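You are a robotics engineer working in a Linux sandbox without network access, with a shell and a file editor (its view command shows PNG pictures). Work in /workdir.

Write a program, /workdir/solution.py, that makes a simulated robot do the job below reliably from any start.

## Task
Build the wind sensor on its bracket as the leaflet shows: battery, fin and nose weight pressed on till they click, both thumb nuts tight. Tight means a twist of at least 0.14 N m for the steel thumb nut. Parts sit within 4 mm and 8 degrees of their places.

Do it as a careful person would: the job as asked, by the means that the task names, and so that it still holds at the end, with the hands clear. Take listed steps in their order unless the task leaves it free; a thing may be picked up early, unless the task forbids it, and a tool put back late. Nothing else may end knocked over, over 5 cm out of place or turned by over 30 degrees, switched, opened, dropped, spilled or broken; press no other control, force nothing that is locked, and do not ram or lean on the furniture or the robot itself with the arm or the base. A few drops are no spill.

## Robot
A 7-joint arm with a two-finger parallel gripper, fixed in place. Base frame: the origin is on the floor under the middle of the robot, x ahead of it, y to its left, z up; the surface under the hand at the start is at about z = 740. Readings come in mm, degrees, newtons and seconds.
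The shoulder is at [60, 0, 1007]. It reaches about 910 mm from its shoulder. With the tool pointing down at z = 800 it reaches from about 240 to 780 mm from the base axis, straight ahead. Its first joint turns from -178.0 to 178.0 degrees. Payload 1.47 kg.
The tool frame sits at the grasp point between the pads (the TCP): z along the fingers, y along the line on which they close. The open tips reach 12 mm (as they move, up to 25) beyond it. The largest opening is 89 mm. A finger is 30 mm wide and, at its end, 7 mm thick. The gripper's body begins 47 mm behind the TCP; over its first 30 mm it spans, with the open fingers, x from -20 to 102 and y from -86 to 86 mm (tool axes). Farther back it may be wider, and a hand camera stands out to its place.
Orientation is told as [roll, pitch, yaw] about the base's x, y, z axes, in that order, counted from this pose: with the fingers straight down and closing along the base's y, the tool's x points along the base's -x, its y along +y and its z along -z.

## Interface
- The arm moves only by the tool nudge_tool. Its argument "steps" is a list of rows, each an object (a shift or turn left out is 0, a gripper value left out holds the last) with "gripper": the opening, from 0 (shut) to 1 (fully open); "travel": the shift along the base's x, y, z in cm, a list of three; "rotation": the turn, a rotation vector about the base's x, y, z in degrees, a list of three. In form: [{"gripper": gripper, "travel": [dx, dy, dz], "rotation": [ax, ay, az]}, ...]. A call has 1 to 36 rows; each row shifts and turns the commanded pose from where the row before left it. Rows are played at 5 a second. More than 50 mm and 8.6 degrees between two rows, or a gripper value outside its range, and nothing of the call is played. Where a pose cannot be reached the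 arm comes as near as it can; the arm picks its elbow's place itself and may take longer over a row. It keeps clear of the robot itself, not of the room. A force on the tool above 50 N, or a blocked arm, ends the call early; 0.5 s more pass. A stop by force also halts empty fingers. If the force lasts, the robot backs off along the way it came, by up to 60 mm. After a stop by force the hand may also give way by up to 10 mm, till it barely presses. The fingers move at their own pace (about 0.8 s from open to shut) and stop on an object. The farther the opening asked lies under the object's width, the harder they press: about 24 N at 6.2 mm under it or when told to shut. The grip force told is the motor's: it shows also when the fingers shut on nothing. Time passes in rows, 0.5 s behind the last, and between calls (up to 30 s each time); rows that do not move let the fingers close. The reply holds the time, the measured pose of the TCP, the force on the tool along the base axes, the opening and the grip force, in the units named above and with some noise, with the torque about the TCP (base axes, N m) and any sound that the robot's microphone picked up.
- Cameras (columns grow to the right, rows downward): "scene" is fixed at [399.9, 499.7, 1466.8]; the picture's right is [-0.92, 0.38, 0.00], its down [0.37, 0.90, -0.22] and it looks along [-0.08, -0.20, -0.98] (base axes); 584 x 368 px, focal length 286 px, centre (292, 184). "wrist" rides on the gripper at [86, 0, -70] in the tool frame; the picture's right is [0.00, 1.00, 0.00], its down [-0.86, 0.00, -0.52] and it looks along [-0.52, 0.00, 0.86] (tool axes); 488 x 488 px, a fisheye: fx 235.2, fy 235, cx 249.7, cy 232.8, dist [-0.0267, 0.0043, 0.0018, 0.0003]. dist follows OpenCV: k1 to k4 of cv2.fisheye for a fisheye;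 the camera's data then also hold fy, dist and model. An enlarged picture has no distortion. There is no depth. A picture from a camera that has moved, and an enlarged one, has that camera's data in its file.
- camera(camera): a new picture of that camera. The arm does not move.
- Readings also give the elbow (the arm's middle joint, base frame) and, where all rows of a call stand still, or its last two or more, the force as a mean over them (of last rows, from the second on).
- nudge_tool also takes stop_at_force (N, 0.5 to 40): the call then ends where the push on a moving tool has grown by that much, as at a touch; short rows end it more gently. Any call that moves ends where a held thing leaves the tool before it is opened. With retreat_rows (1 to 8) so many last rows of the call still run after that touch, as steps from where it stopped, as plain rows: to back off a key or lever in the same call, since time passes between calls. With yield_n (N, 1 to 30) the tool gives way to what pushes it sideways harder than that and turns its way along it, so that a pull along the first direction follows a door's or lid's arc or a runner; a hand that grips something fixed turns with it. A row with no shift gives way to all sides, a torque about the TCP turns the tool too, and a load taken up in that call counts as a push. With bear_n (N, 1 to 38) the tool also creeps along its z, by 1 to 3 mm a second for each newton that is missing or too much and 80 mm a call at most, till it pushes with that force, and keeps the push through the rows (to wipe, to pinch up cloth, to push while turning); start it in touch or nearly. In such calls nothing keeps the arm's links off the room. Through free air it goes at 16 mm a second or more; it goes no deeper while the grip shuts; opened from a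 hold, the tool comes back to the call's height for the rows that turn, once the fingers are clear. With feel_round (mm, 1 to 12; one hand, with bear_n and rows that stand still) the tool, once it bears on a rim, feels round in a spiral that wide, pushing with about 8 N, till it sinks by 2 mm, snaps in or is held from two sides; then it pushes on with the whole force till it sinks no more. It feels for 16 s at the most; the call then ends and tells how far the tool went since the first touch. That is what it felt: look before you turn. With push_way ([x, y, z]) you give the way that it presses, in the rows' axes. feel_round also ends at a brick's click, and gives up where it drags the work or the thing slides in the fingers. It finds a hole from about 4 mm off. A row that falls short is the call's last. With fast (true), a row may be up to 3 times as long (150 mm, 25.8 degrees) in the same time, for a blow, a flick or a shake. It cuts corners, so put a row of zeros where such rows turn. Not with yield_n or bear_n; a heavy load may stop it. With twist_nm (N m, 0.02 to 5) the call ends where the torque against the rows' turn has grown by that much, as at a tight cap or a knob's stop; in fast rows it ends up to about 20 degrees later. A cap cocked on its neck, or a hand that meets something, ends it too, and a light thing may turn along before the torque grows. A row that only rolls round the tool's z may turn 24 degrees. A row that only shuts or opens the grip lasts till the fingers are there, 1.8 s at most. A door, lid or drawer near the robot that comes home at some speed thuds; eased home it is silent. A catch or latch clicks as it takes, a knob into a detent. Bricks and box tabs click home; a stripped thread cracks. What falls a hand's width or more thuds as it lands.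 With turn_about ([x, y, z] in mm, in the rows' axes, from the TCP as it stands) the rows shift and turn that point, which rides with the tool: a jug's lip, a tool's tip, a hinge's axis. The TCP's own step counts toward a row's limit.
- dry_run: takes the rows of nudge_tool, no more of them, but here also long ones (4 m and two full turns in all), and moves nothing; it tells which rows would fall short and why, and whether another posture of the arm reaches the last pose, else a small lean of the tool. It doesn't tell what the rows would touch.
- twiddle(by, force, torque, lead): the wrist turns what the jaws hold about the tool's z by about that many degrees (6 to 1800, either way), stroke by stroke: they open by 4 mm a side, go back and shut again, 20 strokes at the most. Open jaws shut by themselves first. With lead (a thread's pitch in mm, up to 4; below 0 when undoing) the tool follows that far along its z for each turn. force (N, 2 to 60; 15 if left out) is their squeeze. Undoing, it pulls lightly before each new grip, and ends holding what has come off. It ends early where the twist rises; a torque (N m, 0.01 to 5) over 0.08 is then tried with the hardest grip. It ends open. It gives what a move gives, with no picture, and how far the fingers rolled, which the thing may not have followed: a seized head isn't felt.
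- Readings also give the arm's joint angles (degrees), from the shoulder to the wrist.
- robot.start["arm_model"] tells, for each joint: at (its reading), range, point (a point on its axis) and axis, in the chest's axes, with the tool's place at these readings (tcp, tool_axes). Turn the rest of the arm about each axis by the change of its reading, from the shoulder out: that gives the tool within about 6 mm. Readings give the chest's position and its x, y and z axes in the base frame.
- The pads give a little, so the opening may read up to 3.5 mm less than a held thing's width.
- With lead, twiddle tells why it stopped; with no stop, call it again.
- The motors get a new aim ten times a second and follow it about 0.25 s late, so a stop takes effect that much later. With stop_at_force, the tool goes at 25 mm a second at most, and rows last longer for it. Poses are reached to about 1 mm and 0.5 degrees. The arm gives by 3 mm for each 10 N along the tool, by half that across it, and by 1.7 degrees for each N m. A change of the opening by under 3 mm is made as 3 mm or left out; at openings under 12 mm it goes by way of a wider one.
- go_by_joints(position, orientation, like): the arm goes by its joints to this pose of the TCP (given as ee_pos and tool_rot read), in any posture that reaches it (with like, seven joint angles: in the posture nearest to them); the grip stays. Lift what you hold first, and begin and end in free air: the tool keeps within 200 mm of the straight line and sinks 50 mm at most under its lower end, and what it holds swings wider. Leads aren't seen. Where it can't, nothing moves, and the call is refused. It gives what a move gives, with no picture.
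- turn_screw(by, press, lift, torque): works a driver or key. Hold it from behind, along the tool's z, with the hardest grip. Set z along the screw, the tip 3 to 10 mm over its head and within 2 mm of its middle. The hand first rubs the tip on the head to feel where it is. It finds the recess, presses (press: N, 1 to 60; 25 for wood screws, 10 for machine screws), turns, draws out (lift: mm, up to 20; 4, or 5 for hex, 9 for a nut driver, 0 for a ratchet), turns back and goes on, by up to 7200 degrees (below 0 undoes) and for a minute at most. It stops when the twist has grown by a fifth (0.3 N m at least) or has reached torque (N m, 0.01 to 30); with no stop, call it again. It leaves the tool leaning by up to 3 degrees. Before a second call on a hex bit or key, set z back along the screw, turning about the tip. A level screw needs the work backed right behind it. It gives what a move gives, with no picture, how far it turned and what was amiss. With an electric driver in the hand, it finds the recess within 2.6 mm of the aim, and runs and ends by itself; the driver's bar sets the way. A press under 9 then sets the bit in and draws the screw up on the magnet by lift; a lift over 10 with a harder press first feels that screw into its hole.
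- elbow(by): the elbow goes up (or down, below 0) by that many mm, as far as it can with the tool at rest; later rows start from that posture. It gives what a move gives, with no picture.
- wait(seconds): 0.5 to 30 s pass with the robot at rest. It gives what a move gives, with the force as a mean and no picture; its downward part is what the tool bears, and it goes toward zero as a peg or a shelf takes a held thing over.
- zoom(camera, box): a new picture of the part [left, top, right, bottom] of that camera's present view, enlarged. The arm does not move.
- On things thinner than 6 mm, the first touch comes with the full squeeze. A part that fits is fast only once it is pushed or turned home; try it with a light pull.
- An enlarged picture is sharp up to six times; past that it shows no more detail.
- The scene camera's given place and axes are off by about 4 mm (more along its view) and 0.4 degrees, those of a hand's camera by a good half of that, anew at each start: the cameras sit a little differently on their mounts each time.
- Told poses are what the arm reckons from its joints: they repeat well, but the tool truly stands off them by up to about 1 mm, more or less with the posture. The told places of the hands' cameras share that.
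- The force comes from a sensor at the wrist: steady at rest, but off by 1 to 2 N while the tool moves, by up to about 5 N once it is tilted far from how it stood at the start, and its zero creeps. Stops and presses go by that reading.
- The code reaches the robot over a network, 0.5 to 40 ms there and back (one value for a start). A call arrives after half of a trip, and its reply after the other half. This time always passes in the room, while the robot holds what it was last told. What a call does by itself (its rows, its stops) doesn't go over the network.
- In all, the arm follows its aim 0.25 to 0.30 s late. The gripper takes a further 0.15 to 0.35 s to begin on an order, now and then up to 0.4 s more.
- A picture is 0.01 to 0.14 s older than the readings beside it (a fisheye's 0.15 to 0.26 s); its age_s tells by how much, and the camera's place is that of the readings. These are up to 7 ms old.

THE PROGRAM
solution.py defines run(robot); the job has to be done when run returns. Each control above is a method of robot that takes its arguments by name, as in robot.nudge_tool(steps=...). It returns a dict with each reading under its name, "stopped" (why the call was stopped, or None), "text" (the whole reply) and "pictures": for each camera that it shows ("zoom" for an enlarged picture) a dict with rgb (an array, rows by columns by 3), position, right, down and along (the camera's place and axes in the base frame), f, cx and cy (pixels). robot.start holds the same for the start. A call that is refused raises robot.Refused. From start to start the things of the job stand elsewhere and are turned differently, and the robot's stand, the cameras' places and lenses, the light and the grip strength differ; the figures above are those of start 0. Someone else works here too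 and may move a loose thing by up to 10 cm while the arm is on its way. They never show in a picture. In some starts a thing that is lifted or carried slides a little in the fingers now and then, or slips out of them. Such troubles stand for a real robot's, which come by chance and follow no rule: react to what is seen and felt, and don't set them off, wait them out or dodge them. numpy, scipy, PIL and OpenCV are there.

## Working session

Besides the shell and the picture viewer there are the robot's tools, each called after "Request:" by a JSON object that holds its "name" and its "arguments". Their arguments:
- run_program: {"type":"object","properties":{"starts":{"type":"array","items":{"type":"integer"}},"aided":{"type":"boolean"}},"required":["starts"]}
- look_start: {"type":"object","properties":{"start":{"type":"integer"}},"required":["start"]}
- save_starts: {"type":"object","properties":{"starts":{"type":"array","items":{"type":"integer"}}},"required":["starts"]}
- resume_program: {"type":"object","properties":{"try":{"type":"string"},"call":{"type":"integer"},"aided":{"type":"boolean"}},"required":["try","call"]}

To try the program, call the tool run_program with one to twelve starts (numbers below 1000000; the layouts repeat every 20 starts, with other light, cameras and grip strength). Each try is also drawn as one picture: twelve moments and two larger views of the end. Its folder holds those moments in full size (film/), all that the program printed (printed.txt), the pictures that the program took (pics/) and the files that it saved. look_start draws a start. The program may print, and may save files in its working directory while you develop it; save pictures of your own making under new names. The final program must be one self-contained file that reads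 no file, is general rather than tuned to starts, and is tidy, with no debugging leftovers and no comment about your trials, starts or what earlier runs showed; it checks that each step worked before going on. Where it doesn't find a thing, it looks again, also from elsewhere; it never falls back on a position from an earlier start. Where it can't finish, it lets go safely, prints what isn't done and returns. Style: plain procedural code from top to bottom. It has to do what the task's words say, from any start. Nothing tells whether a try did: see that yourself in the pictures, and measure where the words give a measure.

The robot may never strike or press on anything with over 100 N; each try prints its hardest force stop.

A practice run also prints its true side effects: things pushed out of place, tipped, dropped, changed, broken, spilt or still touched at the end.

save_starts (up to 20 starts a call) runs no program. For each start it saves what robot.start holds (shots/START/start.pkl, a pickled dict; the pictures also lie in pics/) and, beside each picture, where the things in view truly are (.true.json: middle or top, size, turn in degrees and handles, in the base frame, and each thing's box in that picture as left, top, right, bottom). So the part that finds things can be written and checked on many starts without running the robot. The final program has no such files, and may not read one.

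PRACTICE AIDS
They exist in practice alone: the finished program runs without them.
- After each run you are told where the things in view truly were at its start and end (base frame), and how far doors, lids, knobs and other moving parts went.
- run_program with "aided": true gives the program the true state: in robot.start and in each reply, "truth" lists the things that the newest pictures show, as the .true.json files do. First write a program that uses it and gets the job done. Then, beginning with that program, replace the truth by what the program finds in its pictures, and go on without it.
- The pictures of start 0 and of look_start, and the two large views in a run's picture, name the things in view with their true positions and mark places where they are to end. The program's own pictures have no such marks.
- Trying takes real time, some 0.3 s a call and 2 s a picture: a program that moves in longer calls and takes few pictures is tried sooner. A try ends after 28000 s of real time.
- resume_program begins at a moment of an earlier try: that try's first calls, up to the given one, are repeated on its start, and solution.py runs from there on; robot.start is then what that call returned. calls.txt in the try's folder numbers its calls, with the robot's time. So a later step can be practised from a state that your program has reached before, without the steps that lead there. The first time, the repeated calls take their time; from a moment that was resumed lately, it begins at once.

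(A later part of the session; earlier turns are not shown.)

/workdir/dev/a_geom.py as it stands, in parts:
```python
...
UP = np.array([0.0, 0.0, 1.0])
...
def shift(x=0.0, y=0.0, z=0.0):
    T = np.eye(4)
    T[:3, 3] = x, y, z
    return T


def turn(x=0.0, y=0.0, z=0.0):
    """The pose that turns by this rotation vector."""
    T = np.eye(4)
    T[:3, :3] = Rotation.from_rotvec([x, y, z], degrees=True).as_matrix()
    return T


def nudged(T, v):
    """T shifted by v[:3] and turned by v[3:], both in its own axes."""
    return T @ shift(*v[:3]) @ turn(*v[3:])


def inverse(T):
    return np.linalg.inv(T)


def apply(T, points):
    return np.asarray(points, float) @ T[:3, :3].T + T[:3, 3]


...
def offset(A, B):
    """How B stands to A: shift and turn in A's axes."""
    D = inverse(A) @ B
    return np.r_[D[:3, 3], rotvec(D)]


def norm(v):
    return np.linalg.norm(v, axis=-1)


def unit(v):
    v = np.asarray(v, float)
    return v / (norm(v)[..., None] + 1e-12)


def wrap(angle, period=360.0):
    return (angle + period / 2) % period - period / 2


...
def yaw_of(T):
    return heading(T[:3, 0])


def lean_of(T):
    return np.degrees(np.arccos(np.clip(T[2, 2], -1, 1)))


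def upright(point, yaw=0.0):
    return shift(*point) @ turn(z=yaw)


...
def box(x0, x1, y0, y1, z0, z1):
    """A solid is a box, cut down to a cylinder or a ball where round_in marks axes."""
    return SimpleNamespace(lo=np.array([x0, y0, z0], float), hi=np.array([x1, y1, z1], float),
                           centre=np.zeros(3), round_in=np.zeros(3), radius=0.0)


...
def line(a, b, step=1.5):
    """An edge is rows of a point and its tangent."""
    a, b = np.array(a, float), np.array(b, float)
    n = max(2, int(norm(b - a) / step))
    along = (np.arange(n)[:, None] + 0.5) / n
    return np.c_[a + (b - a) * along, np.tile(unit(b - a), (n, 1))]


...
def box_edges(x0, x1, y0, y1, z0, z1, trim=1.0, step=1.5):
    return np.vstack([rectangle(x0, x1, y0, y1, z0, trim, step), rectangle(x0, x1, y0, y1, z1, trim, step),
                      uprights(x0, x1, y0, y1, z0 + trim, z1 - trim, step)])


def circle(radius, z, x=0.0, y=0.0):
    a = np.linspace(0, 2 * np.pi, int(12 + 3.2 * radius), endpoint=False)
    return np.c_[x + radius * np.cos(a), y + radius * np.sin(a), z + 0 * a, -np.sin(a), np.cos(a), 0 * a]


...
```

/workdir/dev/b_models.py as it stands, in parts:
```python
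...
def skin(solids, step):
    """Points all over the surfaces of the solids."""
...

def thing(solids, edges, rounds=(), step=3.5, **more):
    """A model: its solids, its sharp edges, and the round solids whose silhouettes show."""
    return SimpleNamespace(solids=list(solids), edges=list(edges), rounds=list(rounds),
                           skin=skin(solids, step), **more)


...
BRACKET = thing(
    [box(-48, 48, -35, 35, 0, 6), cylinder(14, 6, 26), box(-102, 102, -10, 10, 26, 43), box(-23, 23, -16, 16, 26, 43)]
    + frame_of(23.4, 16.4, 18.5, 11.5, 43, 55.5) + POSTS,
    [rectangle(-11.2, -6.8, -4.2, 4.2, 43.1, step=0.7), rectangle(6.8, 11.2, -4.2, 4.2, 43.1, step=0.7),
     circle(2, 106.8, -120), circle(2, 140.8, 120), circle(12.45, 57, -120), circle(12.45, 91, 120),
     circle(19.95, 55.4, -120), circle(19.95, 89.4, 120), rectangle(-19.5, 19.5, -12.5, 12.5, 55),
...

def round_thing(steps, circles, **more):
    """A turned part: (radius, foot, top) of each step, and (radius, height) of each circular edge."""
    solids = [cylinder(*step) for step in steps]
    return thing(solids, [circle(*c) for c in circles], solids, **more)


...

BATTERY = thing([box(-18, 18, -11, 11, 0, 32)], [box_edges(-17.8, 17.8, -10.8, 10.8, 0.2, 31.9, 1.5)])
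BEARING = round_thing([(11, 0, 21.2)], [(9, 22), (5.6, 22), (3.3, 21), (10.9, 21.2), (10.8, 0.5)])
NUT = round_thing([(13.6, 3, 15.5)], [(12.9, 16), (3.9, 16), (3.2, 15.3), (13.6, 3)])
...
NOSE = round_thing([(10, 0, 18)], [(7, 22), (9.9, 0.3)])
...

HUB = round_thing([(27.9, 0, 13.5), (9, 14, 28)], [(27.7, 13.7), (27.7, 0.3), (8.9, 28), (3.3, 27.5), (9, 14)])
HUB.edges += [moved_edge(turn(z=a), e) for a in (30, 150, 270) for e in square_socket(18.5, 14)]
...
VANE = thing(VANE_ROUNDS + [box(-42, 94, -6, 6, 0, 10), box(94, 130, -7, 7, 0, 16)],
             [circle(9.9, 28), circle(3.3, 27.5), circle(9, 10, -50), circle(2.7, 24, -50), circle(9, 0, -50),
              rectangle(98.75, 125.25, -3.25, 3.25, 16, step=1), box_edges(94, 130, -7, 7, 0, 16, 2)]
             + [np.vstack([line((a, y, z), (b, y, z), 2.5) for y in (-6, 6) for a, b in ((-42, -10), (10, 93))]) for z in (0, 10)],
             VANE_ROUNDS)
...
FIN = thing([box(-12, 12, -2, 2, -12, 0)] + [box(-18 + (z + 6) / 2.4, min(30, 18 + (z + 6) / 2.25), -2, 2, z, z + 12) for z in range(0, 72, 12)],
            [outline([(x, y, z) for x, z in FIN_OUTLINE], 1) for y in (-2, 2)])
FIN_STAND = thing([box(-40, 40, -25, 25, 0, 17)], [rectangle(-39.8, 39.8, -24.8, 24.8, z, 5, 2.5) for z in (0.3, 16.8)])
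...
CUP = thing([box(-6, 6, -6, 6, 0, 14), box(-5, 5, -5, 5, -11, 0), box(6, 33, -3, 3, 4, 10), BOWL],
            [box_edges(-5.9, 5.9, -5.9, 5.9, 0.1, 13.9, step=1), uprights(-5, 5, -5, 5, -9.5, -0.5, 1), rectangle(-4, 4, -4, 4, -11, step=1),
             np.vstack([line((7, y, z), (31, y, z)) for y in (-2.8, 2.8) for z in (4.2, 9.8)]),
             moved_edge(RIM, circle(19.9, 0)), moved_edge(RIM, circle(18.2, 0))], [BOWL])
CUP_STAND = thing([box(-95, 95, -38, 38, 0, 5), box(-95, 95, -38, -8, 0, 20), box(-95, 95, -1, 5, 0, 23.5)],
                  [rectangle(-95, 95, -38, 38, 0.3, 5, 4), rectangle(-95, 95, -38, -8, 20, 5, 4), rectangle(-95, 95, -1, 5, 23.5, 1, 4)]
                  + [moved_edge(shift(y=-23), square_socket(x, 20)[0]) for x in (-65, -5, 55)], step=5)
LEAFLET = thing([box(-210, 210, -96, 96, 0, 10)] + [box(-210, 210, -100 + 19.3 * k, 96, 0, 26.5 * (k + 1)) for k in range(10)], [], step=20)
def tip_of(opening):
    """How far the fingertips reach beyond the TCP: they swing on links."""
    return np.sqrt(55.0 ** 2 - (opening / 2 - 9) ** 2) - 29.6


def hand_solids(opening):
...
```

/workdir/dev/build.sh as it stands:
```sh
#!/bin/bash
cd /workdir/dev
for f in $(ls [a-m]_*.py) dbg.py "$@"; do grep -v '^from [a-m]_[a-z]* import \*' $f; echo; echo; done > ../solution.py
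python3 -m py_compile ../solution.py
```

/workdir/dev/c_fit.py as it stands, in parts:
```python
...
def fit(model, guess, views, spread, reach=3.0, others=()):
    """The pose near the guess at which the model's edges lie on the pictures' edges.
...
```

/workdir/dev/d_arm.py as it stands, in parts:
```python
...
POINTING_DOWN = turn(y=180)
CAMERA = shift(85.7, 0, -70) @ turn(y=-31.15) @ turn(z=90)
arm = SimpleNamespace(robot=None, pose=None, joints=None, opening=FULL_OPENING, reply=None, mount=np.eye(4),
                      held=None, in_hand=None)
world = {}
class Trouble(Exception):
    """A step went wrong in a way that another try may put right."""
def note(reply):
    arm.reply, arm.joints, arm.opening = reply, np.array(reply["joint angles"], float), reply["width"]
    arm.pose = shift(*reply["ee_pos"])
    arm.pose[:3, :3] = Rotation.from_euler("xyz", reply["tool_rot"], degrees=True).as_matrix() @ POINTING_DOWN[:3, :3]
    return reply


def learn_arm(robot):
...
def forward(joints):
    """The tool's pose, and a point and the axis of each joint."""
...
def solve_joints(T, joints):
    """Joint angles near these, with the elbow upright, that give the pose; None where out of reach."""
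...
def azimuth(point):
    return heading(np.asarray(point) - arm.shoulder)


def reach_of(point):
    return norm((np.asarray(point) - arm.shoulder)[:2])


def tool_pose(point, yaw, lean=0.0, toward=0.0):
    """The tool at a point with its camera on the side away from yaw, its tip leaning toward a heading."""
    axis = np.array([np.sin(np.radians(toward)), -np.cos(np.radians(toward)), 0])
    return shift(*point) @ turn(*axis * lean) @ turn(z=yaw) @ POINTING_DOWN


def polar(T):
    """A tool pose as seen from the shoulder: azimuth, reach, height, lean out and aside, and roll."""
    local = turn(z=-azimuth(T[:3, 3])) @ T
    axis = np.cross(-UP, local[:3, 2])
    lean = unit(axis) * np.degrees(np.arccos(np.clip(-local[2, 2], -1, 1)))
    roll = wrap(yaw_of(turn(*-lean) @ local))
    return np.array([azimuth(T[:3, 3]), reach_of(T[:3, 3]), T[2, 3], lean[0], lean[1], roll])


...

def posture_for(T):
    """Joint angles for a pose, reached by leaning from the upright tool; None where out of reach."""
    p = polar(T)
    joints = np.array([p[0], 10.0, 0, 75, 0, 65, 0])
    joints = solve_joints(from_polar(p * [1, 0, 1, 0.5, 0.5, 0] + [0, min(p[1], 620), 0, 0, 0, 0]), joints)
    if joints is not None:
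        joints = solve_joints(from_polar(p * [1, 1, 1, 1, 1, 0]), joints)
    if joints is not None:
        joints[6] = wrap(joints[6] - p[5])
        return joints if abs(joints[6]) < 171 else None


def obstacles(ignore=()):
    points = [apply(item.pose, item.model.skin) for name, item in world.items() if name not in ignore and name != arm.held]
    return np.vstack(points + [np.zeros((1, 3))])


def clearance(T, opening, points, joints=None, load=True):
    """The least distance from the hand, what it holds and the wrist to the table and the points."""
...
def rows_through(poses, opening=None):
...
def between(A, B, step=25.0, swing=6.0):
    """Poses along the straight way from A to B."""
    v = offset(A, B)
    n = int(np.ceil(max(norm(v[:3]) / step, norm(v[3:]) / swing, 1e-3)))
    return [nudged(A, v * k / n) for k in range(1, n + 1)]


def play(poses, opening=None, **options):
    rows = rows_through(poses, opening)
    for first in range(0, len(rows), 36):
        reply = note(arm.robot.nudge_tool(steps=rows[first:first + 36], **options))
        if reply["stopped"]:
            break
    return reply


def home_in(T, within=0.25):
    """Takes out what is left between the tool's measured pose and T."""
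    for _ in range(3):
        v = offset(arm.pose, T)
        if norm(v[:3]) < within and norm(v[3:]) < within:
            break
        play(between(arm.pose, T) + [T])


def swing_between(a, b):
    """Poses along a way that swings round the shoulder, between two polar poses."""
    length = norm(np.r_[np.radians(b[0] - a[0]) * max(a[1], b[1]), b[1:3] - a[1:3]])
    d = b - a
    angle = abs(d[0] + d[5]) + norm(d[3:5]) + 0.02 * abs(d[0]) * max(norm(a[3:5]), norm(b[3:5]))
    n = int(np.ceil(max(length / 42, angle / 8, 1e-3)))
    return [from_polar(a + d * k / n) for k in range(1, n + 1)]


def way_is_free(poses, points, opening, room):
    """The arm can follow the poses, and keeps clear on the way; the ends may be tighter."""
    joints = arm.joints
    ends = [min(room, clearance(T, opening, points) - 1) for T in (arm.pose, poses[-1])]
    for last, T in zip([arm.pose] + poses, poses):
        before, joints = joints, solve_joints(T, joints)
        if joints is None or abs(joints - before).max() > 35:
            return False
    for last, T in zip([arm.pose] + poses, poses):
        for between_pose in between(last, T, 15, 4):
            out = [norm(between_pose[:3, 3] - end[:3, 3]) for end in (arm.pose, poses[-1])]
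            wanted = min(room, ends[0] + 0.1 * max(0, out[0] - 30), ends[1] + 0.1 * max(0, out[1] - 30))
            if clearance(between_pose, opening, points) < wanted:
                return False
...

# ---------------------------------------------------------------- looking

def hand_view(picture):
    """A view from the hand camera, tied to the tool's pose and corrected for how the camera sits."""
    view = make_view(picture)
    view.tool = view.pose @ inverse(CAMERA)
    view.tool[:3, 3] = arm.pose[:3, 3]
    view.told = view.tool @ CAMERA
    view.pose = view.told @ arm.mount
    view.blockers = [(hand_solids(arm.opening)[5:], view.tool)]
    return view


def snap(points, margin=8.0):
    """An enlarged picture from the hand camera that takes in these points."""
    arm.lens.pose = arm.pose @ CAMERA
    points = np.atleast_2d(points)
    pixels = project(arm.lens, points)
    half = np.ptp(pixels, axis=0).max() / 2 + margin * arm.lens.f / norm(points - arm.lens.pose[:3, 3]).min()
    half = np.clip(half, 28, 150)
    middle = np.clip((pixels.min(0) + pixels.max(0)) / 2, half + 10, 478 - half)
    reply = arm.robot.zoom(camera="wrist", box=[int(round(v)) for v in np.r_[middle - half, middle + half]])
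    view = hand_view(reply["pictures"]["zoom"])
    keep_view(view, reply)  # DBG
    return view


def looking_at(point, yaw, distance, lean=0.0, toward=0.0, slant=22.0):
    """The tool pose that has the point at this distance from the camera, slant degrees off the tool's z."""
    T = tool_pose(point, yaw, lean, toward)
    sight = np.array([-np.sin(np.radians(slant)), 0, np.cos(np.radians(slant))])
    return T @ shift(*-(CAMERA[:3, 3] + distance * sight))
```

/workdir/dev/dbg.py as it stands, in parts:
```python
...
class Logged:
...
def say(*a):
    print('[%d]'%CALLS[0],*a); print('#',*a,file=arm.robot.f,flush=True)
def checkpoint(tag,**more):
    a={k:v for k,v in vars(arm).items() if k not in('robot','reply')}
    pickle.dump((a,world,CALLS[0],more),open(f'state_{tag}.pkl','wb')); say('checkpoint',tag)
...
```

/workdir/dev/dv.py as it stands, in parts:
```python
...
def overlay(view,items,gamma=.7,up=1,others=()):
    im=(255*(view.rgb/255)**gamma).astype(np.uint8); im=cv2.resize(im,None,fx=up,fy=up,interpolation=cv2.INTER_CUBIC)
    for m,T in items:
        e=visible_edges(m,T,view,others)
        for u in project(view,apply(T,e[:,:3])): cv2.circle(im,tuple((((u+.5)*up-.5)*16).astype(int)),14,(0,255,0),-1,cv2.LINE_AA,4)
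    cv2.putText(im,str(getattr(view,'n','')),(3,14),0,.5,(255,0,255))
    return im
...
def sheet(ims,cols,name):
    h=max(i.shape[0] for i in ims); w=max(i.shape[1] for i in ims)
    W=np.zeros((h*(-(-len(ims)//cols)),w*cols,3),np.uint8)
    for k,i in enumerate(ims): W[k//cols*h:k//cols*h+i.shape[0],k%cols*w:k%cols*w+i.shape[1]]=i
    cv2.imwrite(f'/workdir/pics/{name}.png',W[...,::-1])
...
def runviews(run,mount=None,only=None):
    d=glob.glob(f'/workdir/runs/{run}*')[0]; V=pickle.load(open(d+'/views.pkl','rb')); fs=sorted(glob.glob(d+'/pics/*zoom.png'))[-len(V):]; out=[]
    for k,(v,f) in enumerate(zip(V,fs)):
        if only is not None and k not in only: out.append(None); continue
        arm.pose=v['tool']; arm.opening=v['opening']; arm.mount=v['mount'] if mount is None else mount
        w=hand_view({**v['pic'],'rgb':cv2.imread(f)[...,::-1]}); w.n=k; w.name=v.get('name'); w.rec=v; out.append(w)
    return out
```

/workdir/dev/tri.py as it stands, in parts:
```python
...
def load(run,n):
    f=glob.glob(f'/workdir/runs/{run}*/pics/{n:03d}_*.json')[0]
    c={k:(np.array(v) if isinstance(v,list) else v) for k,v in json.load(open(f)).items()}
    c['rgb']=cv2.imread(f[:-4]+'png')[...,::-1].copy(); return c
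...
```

```bash
cd /workdir/dev
cat > t8.py <<'E'
from dv import *
from scipy.optimize import least_squares
mount=nudged(np.eye(4),[2.96,-1.48,0,-0.21,-0.4,0])
V=runviews('008',mount); T=upright((510,454,740))
obs=[]
for k in (1,4,7,9,11,13,15,18,20):
    v=V[k];T2,s=fit(BEARING,T,[v],[3,3,3,0,0,0],3); obs.append((v,apply(inverse(v.pose),apply(T2,[0,0,18]))))
for wd in (0,.3):
  def res(u):
    o=[]
    for v,p in obs:
        e=apply(inverse(nudged(v.told,u[:6])),u[6:9]+[510,454,758])-p; r=unit(p); o.append(e-r*(e@r)*(1-wd))
    return np.array(o)
  r=least_squares(lambda u:np.r_[res(u).ravel(),u[:3]*.05,u[3:6]*.4],np.zeros(9)); print(r.x); print(res(r.x))
ims=[]
for v in V[-8:]:
    v.pose=nudged(v.told,r.x[:6]); w=v.rec['opening']; v.blockers=[]
    tip=tip_of(w); m=thing([box(0,1,0,1,0,1)],[box_edges(-15,15,s*w/2,s*(w/2+6.5),tip-40,tip) for s in(-1,1)])
    ims.append(overlay(v,[(m,v.tool)],.4))
sheet(ims,4,'m1')
E
python3 t8.py
```

```text
[ 1.72 -0.58  1.21  0.06 -0.05 -0.31 -0.45  0.33  0.33]
[[ 0.05  0.14  0.02]
 [-0.13  0.11  0.02]
 [-0.18 -0.02 -0.  ]
 [-0.   -0.23 -0.04]
 [ 0.03 -0.24 -0.04]
 [ 0.14  0.23  0.04]
 [ 0.17  0.04  0.  ]
 [ 0.    0.14 -0.01]
 [-0.07 -0.18  0.01]]
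[ 1.71 -0.52  1.24  0.07 -0.05 -0.31 -0.45  0.33  0.37]
[[ 0.05  0.14  0.  ]
 [-0.13  0.11 -0.  ]
 [-0.18 -0.02 -0.02]
 [-0.01 -0.21 -0.08]
 [ 0.03 -0.25 -0.  ]
 [ 0.14  0.26 -0.06]
 [ 0.17  0.04  0.07]
 [-0.    0.13  0.01]
 [-0.07 -0.18  0.08]]
```

View /workdir/pics/m1.png

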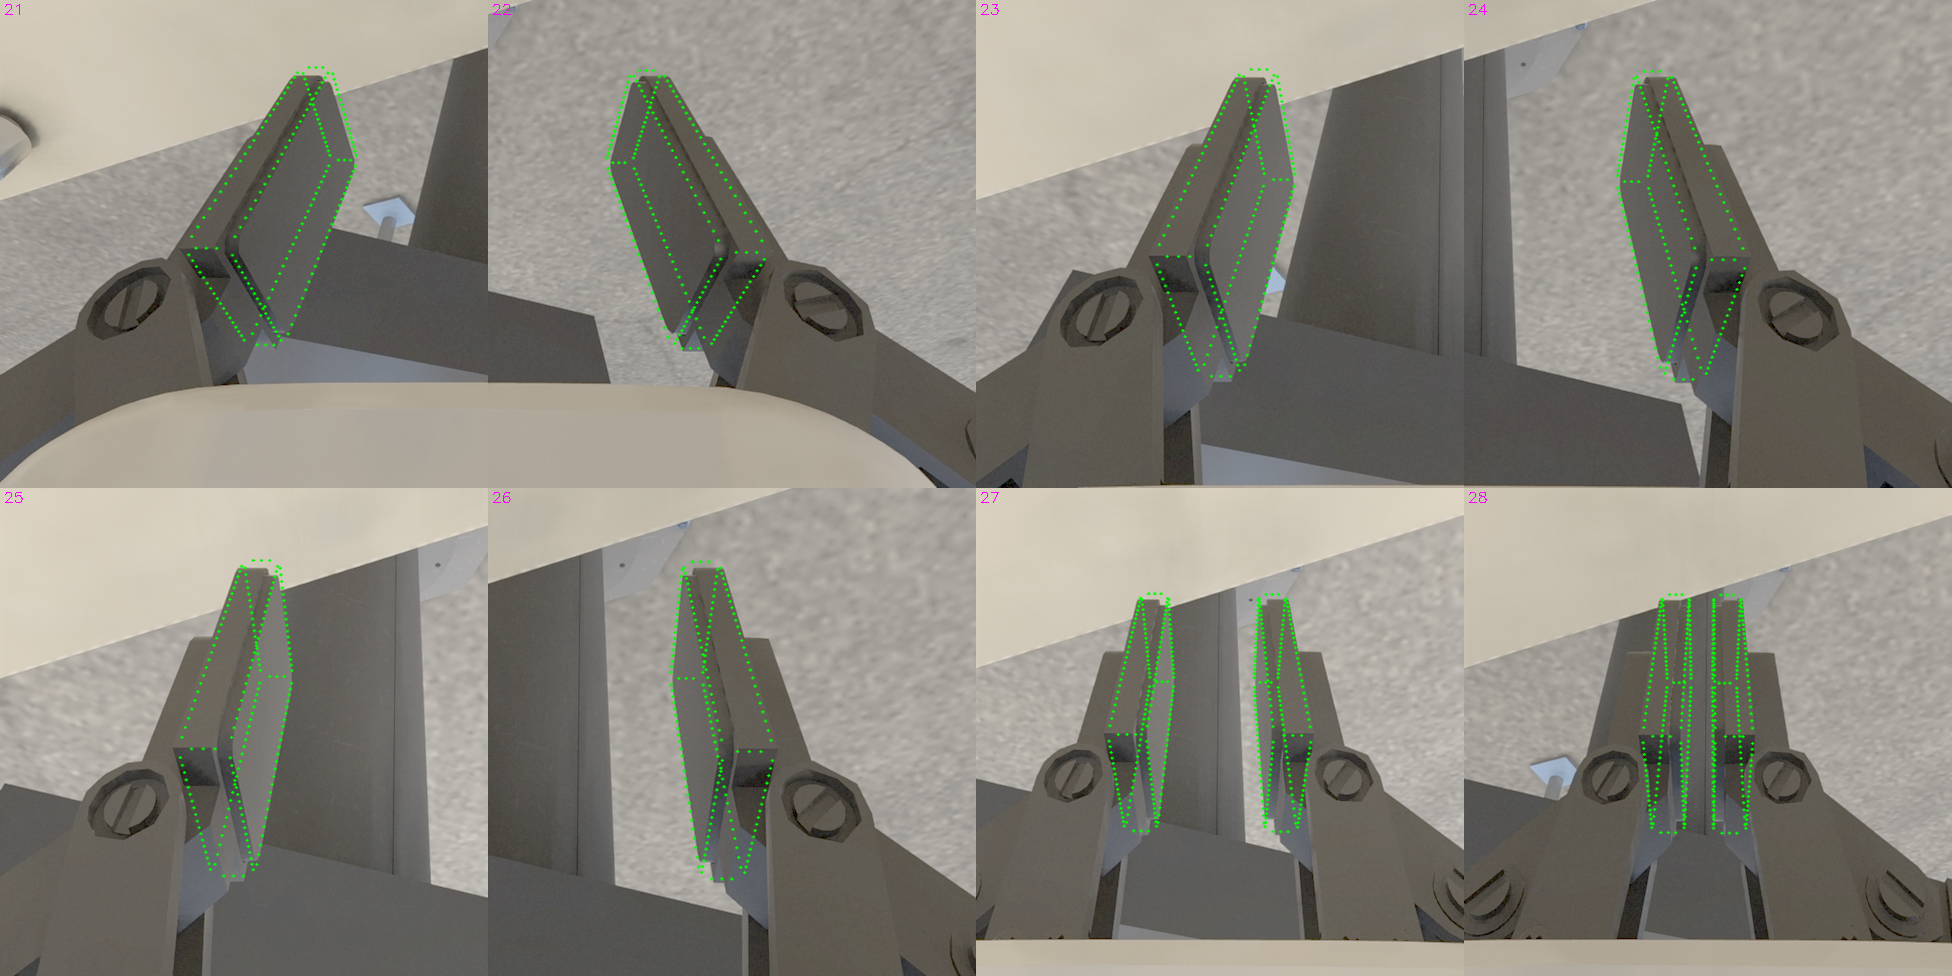

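```bash
cd /workdir/dev; python3 - <<'E'
s=open('d_arm.py').read()
a=s.index('def polar(T):'); b=s.index('def obstacles(')
s=s[:a]+'''def posture_for(T):
    """Joint angles for a pose, found by leaning and stretching from the upright tool; None where out of reach."""
    if norm(apply(T, [0, 0, -290]) - arm.shoulder) > 730:
        return None
    facing = azimuth(apply(T, [0, 0, -150]))
    lean = unit(np.cross(-UP, T[:3, 2])) * (180 - lean_of(T))
    level = turn(z=facing + 180) @ POINTING_DOWN
    first, unrolled = turn(*lean / 2) @ level, turn(*lean) @ level
    unrolled[:3, 3] = T[:3, 3]
    first[:3, 3] = T[:3, 3] - unit((T[:3, 3] - arm.shoulder) * [1, 1, 0]) * max(0, reach_of(T[:3, 3]) - 620)
    joints = solve_joints(first, np.array([facing, 10.0, 0, 75, 0, 65, 0]))
    joints = None if joints is None else solve_joints(unrolled, joints)
    if joints is not None:
        joints[6] = wrap(joints[6] + offset(unrolled, T)[5])
        return joints if abs(joints[6]) < 168 else None


'''+s[b:]
a=s.index('def play('); b=s.index('# ---------------------------------------------------------------- looking')
s=s[:a]+'''def play(poses, opening=None, **options):
    rows = rows_through(poses, opening)
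    for first in range(0, len(rows), 36):
        reply = note(arm.robot.nudge_tool(steps=rows[first:first + 36], **options))
        if reply["stopped"]:
            break
    return reply


def come_to_rest():
    """Pictures lag behind the readings, so the arm has to stand still before one is taken."""
    if not arm.at_rest:
        note(arm.robot.wait(seconds=0.6))
        arm.at_rest = True


def home_in(T, within=0.2):
    """Goes straight to T, and takes out what is left between the measured pose and T."""
    for _ in range(4):
        v = offset(arm.pose, T)
        if norm(v[:3]) < within and norm(v[3:]) < 1.5 * within:
            break
        if play(between(arm.pose, T, 15, 4) + [T, T])["stopped"]:
            raise Trouble("the hand met something")


def keeps_clear(way, points, room):
    """The way, as pairs of a pose and joint angles, has this much room; near its ends it may be tighter."""
    ends = [(T[:3, 3], clearance(T, arm.opening, points, joints) - 1) for T, joints in (way[0], way[-1])]
    for T, joints in way[1:-1]:
        wanted = min([room] + [gap + 0.1 * max(0, norm(T[:3, 3] - end) - 30) for end, gap in ends])
        if clearance(T, arm.opening, points, joints) < wanted:
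            return False
    return True


def straight_way(A, joints, B):
    way = [(A, joints)]
    for T in between(A, B, 12, 4):
        joints = solve_joints(T, joints)
        if joints is None or abs(joints - way[-1][1]).max() > 15:
            return None
        way.append((T, joints))
    return way


def joint_way(a, b):
    """The way of a move by the joints; None where the robot wouldn't take it as it is."""
    share = np.linspace(0, 1, int(abs((b - a) / [1.5, 1.5, 2, 1.5, 3, 3, 6]).max()) + 2)
    way = [(forward(joints)[0], joints) for joints in a + share[:, None] * (b - a)]
    path = np.array([T[:3, 3] for T, _ in way])
    chord = path[0] + share[:, None] * (path[-1] - path[0])
    return way if norm(path - chord).max() < 170 and path[:, 2].min() > min(path[0, 2], path[-1, 2]) - 40 else None


def ways_to(T):
    """Ways from here to T, simplest first, as legs that go straight or by the joints."""
    goal, v = posture_for(T), offset(arm.pose, T)
    if norm(v[:3]) < 130 and norm(v[3:]) < 30:
        yield [("straight", straight_way(arm.pose, arm.joints, T))]
    if goal is None:
        return
    for lift, top in itertools.product((0, 50, 110, 180), (None, 980, 1070)):
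        raised = [shift(z=np.clip(low + lift - P[2, 3], 0, lift)) @ P for P, low in ((arm.pose, 860), (T, 860))]
        out, back = straight_way(arm.pose, arm.joints, raised[0]), straight_way(T, goal, raised[1])
        if out and back:
            stops = [out[-1][1], back[-1][1]]
            if top:
                middle = (stops[0] + stops[1]) / 2
                over = posture_for(tool_pose(arm.shoulder * [1, 1, 0] + apply(turn(z=middle[0]), [470, 0, top]), middle[0] + 180))
                stops.insert(1, np.r_[over[:6], middle[6]])
            yield ([("straight", out)] + [("joints", joint_way(a, b)) for a, b in zip(stops, stops[1:])]
                   + [("straight", back[::-1])])


def follow(kind, way):
    T, joints = way[-1]
    if kind == "joints":
        angles = Rotation.from_matrix((T @ inverse(POINTING_DOWN))[:3, :3]).as_euler("xyz", degrees=True)
        reply = note(arm.robot.go_by_joints(position=T[:3, 3].tolist(), orientation=angles.tolist(), like=joints.tolist()))
    elif abs(offset(way[0][0], T)).max() > 0.01:
        reply = play(between(arm.pose, T) + [T])
    else:
        return
    if reply["stopped"]:
        raise Trouble(f"stopped on the way ({reply['stopped']})")


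def travel(T, ignore=(), room=14.0):
    """Goes to T through free air."""
    points = obstacles(ignore)
    for legs in ways_to(T):
        if all(way for _, way in legs) and keeps_clear(sum((way for _, way in legs), []), points, room):
            try:
                for leg in legs:
                    follow(*leg)
            except arm.robot.Refused as refusal:
                raise Trouble(f"the arm refuses the way ({refusal})")
            return home_in(T, 1.5)
    raise Trouble("no free way for the hand")


'''+s[b:]
s=s.replace("held=None, in_hand=None)","held=None, in_hand=None, at_rest=False)")
s=s.replace("""    arm.pose = shift(*reply["ee_pos"])
""","""    arm.pose, arm.at_rest = shift(*reply["ee_pos"]), False
""")
s=s.replace("""    arm.lens.pose = arm.pose @ CAMERA
    points =""","""    come_to_rest()
    arm.lens.pose = arm.pose @ CAMERA
    points =""")
s=s.replace("view.blockers = [(hand_solids(arm.opening)[5:], view.tool)]","view.blockers = [(hand_solids(arm.opening)[5:] + hand_solids(arm.opening)[:1], view.tool)]")
open('d_arm.py','w').write(s)
E
cat > e_hand.py <<'E'
from d_arm import *
# ---------------------------------------------------------------- measuring things

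STANDING = (3, 3, 0.7, 0, 0, 5)
LOOSE = (3, 3, 3, 4, 4, 4)


def others_than(*names):
    return [(item.model.solids, item.pose) for name, item in world.items() if name not in names]


def carry_along():
    if arm.held:
        world[arm.held].pose = arm.pose @ arm.in_hand


def picture_of(name, margin=5.0):
    come_to_rest()
    carry_along()
    item = world[name]
    return snap(apply(item.pose, item.model.skin), margin)


def measure(name, views, spread, reach=3.0):
    """Fits a thing to these views and keeps the pose; gives the fit's support."""
    item = world[name]
    spread = np.array(spread) * [1, 1, 1, 1, 1, item.model.symmetry > 0]
    pose, support = fit(item.model, item.pose, views, spread, reach, others_than(name))
    say('measure', name, [v.n for v in views], offset(item.pose, pose), 'support %.2f' % support)  # DBG
    item.pose = pose
    return support


def measure_in_hand():
    view = picture_of(arm.held)
    support = measure(arm.held, [view], LOOSE)
    arm.in_hand = inverse(arm.pose) @ world[arm.held].pose
    return support


# ---------------------------------------------------------------- gripping

def set_grip(opening):
    return play([arm.pose], opening)


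def pinch(point, yaw, lean, width):
    """A grip from above on the upright line through a point, with the pads reaching down to that point.

    The fingers close along yaw + 90 and lean about that line.
    """
    aside = np.clip(lean / 3, -9, 9)
    lift = (15 - abs(aside)) * abs(np.sin(np.radians(lean)))
    tool = shift(*point) @ shift(z=lift) @ turn(z=yaw) @ POINTING_DOWN @ turn(y=lean) @ shift(aside, 0, -tip_of(width))
    return SimpleNamespace(tool=tool, width=width, cost=abs(lean))


def feel_to(T, force, step=2.0, **options):
    """Goes straight toward T until it pushes with this force; gives the distance that is left."""
    play(between(arm.pose, T, step, 2) + [T], stop_at_force=force, **options)
    return norm(arm.pose[:3, 3] - T[:3, 3])
E
python3 - <<'E'
s=open('/workdir/dev/b_models.py').read()
s=s.replace("def thing(solids, edges, rounds=(), step=3.5, **more):","def thing(solids, edges, rounds=(), step=3.5, symmetry=360, **more):").replace("skin=skin(solids, step), **more)","skin=skin(solids, step), symmetry=symmetry, **more)")
s=s.replace("def round_thing(steps, circles, **more):","def round_thing(steps, circles, symmetry=0, **more):").replace("[circle(*c) for c in circles], solids, **more)","[circle(*c) for c in circles], solids, symmetry=symmetry, **more)")
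s=s.replace("(3.3, 27.5), (9, 14)])","(3.3, 27.5), (9, 14)], 120)").replace("0.2, 31.9, 1.5)])","0.2, 31.9, 1.5)], symmetry=180)")
open('/workdir/dev/b_models.py','w').write(s)
E
cat >> dbg.py <<'E'
def from_truth(t):
    c,y=np.array(t['centre']),t['yaw']; foot=[c[0],c[1],t['foot_top_z'][0]]; n=t['name']
    if n=='wind cup': return 'cup',CUP,upright(c,y)@turn(y=-10.5)@turn(x=-90)@shift(-33,-5.5,-7)
    if n=='vane arm': return 'vane',VANE,upright(foot,y)@shift(-36)
    if n=='tail fin': return 'fin',FIN,upright(foot,y)@shift(-6,0,12)
    k,m={'bearing':('bearing',BEARING),'rotor hub':('hub',HUB),'nose weight':('nose',NOSE),'sensor battery':('battery',BATTERY),'steel thumb nut':('nut',NUT),'cup stand':('cup stand',CUP_STAND),'fin stand':('fin stand',FIN_STAND),'leaflet':('leaflet',LEAFLET)}[n]
    return k,m,upright(foot,y)
def seed0(robot):
    learn_arm(robot); arm.robot=Logged(robot); arm.mount=nudged(np.eye(4),[1.71,-0.52,1.24,0.07,-0.05,-0.31])
    world['bracket']=SimpleNamespace(model=BRACKET,pose=upright((530.5,347.7,740),-44.8)); world['leaflet']=SimpleNamespace(model=LEAFLET,pose=upright((709,602,740),-40))
    world['fin stand']=SimpleNamespace(model=FIN_STAND,pose=upright((772,163,740),-53))
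    for t in robot.start['truth']:
        k,m,T=from_truth(t)
        if k in('cup','bearing','nut'): k+=' %d'%(1+sum(n[:-2]==k for n in world))
        world[k]=SimpleNamespace(model=m,pose=T)
def told(name):
    t=[t for t in arm.robot.camera(camera='scene')['truth'] if name in t['name']]
    for x in t: say('truth',x['name'],apply(inverse(world['bracket'].pose),x['centre']),'yaw',wrap(x['yaw']-yaw_of(world['bracket'].pose)),'tilt',x['tilt'],x['foot_top_z'])
E
cat > e3.py <<'E'
def rel(): return offset(world['bracket'].pose,arm.pose@arm.in_hand)
def xpick(name,g,up=45,extra=14):
    item=world[name]; set_grip(min(88,g.width+extra))
    travel(item.pose@g.tool@shift(z=-up)); measure(name,[picture_of(name)],STANDING if name[:3]!='cup' else LOOSE)
    G=item.pose@g.tool; say('clear',clearance(G,arm.opening,obstacles([name]),posture_for(G)))
    home_in(G@shift(z=-12),.5); say('left',feel_to(G,6,4)); home_in(G,.3)
    set_grip(0); say('width',arm.opening)
    arm.held,arm.in_hand=name,inverse(arm.pose)@item.pose
    play(between(arm.pose,shift(z=40)@arm.pose,10)); measure_in_hand(); say('in hand',offset(inverse(g.tool),arm.in_hand))
def xhover(seat,entry,focus):
    travel(shift(z=entry+15)@seat@inverse(arm.in_hand)); measure_in_hand()
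    v=snap(apply(world['bracket'].pose,focus),4); measure('bracket',[v],(2,2,.5,0,0,0),2)
def xopen(width,up=45):
    carry_along(); set_grip(width); arm.held=None; play(between(arm.pose,arm.pose@shift(z=-up),10))
def best_yaw(name,point,width,yaws):
    o=[]
    for y in yaws:
        g=pinch(point,y,0,width); G=world[name].pose@g.tool; J=posture_for(G)
        if J is not None: o.append((min(clearance(G,min(88,width+14),obstacles([name]),J),12)-abs(J[6])/100,y))
    return pinch(point,max(o)[1],0,width)
def run(robot):
    seed0(robot); br=world['bracket']; vs=[]
    for y in (180,90,270,30):
        P=apply(br.pose,[0,0,70]); travel(looking_at(P,azimuth(P)+y,230))
        vs+=[snap(apply(br.pose,p),5) for p in ([[-24,-17,55],[24,17,55],[24,-17,43],[-24,17,43]],[[-140,0,56],[-100,0,56],[-120,20,56],[-120,-20,56],[-120,0,107]],[[140,0,90],[100,0,90],[120,20,90],[120,-20,90],[120,0,141]])]
    measure('bracket',vs,STANDING)
    checkpoint('a')
    xpick('battery',best_yaw('battery',(0,0,15),22,(0,180)))
    s=0 if posture_for(br.pose@shift(z=43)@inverse(arm.in_hand)) is not None else 180
    seat=lambda:br.pose@shift(z=43)@turn(z=s)
    xhover(seat(),12.5,[[-24,-17,55],[24,17,55],[24,-17,43],[-24,17,43]])
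    goal=seat()@inverse(arm.in_hand); home_in(shift(z=16)@goal); say(rel())
    for k in range(3):
        feel_to(shift(z=-2)@goal,5,1); say(rel(),arm.reply['wrist_force'])
    for f in (10,18,26):
        play([arm.pose]*8,bear_n=f); say(rel(),arm.reply['wrist_force'])
    measure_in_hand(); xopen(36); measure('battery',[picture_of('battery')],LOOSE); say(offset(br.pose,world['battery'].pose)); told('batt')
    checkpoint('b')
    for name,x,z,tip,g in (('bearing 1',-120,45,106.8,(13.5,22)),('bearing 2',120,79,140.8,(13.5,22)),('hub',-120,67,106.8,(15.5,18))):
        xpick(name,best_yaw(name,(0,0,g[0]),g[1],range(0,360,30)))
        P=apply(br.pose,[x,0,z]); s=wrap(azimuth(P)+180-yaw_of(br.pose@inverse(arm.in_hand)@POINTING_DOWN))
        if name=='hub': s=round(s/120)*120
        seat=lambda:br.pose@shift(x,0,z)@turn(z=s)
        xhover(seat(),tip-z,[[x-20,0,tip-50],[x+20,0,tip-50],[x,20,tip-50],[x,-20,tip-50],[x,0,tip]])
        goal=seat()@inverse(arm.in_hand); home_in(shift(z=tip-z+3)@goal); say(rel())
        feel_to(shift(z=tip-z-8)@goal,5,1); say(rel(),arm.reply['wrist_force'])
        feel_to(shift(z=-2)@goal,6,2); say(rel(),arm.reply['wrist_force'])
        play([arm.pose]*8,bear_n=10); say(rel(),arm.reply['wrist_force'])
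        measure_in_hand(); xopen(36,60); measure(name,[picture_of(name)],LOOSE); say(offset(br.pose,world[name].pose)); told(name[:3])
        checkpoint(name[0]+name[-1])
E
./build.sh e3.py; cat > t9.py <<'E'
from dv import *
import time
st=pickle.load(open('/workdir/shots/0/start.pkl','rb')); learn_arm(SimpleNamespace(start=st))
t=time.time()
for P,y,l,tw in (((400,150,900),20,0,0),((400,150,900),110,0,0),((500,150,900),110,70,17),((857,192,760),110,30,13),((550,150,830),100,80,30),((550,150,830),100,80,-30)):
    T=tool_pose(P,y,l,tw); J=posture_for(T); print(J, None if J is None else offset(T,forward(J)[0]))
print(time.time()-t)
E
python3 t9.py
```

```text
None None
[ 23.8  -13.75  -0.   143.15  -0.02  50.58  93.84] [ 0.12  0.3   0.31  0.04 -0.   -0.  ]
[ 19.3   21.44   1.76 162.9    4.08 -74.37  86.7 ] [ 0.03 -0.08 -0.1   0.03 -0.01  0.03]
[13.59 73.13 -0.02 47.2  -0.58 29.66 84.05] [ 0.08  0.14 -0.09  0.03  0.    0.  ]
[  8.21  18.99  -0.17 149.25 156.82  69.18 -65.26] [ 0.11  0.03 -0.01  0.04 -0.   -0.  ]
[  41.5    27.91   -0.24  132.8  -104.47   74.36 -148.9 ] [ 0.13  0.01  0.02  0.04 -0.01  0.  ]
0.01086115837097168
```

Request:
{"name": "run_program", "arguments": {"starts": [0], "aided": true}}

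```text
start 0: the program ran to its end; ended at 196 s after 158 calls; force stops 0; side effects: none; picture: runs/009_start0/film.png
truly, at the start (base frame, mm): bearing middle [510.0, 454.0, 751.0], turned 117.0 degrees; bearing middle [226.0, 513.0, 751.0], turned 125.0 degrees; rotor hub middle [455.0, 277.0, 754.0], turned -60.0 degrees; wind cup middle [151.0, 577.0, 748.0], turned 162.0 degrees; wind cup middle [407.0, 495.0, 748.0], turned 66.0 degrees; wind cup middle [621.0, 453.0, 748.0], turned -95.0 degrees; vane arm middle [658.0, 277.0, 754.0], turned -69.0 degrees; tail fin middle [776.0, 158.0, 787.0], turned -53.0 degrees; nose weight middle [857.0, 192.0, 751.0], turned 146.0 degrees; sensor battery middle [540.0, 229.0, 756.0], turned 139.0 degrees; steel thumb nut middle [287.0, 284.0, 748.0], turned -112.0 degrees; steel thumb nut middle [340.0, 366.0, 748.0], turned 37.0 degrees; cup stand middle [289.0, 571.0, 752.0], turned -45.0 degrees
truly, at the end (base frame, mm): bearing middle [616.0, 262.0, 831.0], turned 86.0 degrees; rotor hub middle [446.0, 431.0, 822.0], turned -45.0 degrees; wind cup middle [151.0, 577.0, 748.0], turned 162.0 degrees; wind cup middle [407.0, 495.0, 748.0], turned 66.0 degrees; wind cup middle [621.0, 453.0, 748.0], turned -95.0 degrees; vane arm middle [658.0, 277.0, 754.0], turned -69.0 degrees; tail fin middle [776.0, 158.0, 787.0], turned -53.0 degrees; nose weight middle [857.0, 192.0, 751.0], turned 146.0 degrees; sensor battery middle [530.0, 347.0, 798.0], turned -45.0 degrees; steel thumb nut middle [287.0, 284.0, 748.0], turned -112.0 degrees; steel thumb nut middle [340.0, 366.0, 748.0], turned 37.0 degrees; cup stand middle [289.0, 571.0, 752.0], turned -45.0 degrees; leaflet middle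 [709.0, 602.0, 873.0], turned -40.0 degrees; fin stand middle [772.0, 163.0, 748.0], turned -53.0 degrees
0.48  0.22  0.1   0.  ] support 0.96
[86] measure bearing 1 [23] [ 0.14 -0.37  0.3   0.35  0.27  0.  ] support 1.00
[86] [-120.18   -0.18   47.15   -0.15    0.26  152.25]
[87] truth bearing [-119.74   -0.71   57.47] yaw 151.45216171175582 tilt 0 [786.0, 808.0]
[87] truth bearing [-333.5   -95.54   11.47] yaw 169.45216171175582 tilt 0 [740.0, 762.0]
[87] checkpoint b1
[92] measure bearing 2 [24] [ 0.44  0.32  0.27  0.    0.   -0.  ] support 0.99
[92] clear 25.369247050593756
[94] left 0.45268785365814096
[99] width 21.9
[102] measure bearing 2 [25] [-0.13 -0.96  0.67 -0.66 -0.35 -0.  ] support 0.98
[102] in hand [ 0.18 -0.31  0.11 -0.66 -0.35 -0.1 ]
[106] measure bearing 2 [26] [-0.   -0.02  0.05  0.01  0.07  0.  ] support 0.98
[107] measure bracket [27] [-0.02 -1.8  -0.07  0.    0.    0.  ] support 1.00
[111] [119.69   0.25 143.53  -0.11  -0.   129.75]
[112] [120.     0.08 132.73   0.36   0.41 129.25] [-0.2, 0.1, -0.1]
[113] [120.28   0.32  81.33   0.43  -0.33 129.75] [-0.3, 0.0, 0.6]
[114] [120.37   0.64  81.23   0.31  -0.47 129.75] [-4.9, -1.9, 9.5]
[116] measure bearing 2 [28] [-0.33  0.61 -0.48  0.31  0.18 -0.  ] support 0.99
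[120] measure bearing 2 [29] [ 0.08 -0.24  0.6  -0.16  0.29  0.  ] support 1.00
[120] [120.25   0.21  81.35  -0.15  -0.05 129.75]
[121] truth bearing [-119.72    1.09   57.53] yaw 151.45216171175582 tilt 0 [786.0, 808.0]
[121] truth bearing [120.7    0.2   91.53] yaw 130.45216171175582 tilt 0 [820.0, 842.0]
[121] checkpoint b2
[126] measure hub [30] [-0.63 -0.56 -0.37  0.    0.    0.42] support 0.93
[126] clear 29.15109451143428
[131] left 0.9861566607464972
[136] width 18.1
[139] measure hub [31] [ 0.11  1.64  1.52  1.16 -0.09  0.07] support 0.89
[139] in hand [-0.11  1.29  1.96  1.26  0.11  0.09]
[143] measure hub [32] [ 0.    0.03 -0.01  0.02 -0.03  0.06] support 0.86
[144] measure bracket [33] [-0.28  2.04  0.08  0.    0.    0.  ] support 0.98
[148] [-120.31    0.48  109.69   -0.21    0.19   -0.1 ]
[149] [-119.76    0.26   98.09   -0.02   -0.31   -0.09] [0.3, 1.3, -1.0]
[150] [-119.33    0.04   69.59    0.19    0.19    0.1 ] [-0.3, 0.3, 1.0]
[151] [-119.47    0.67   69.49    0.39    0.09    0.1 ] [-3.7, -3.4, 8.8]
[153] measure hub [34] [ 0.1   0.02 -0.    0.11 -0.25  0.  ] support 0.86
[157] measure hub [35] [ 0.08  0.06  0.55  1.64  0.1  -0.19] support 0.87
[157] [-119.7     1.1    70.24    2.13    0.05   -0.08]
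[158] truth rotor hub [-118.72   -0.25   82.46] yaw -0.5478382882442077 tilt 0 [808.0, 836.0]
[158] checkpoint hb
```

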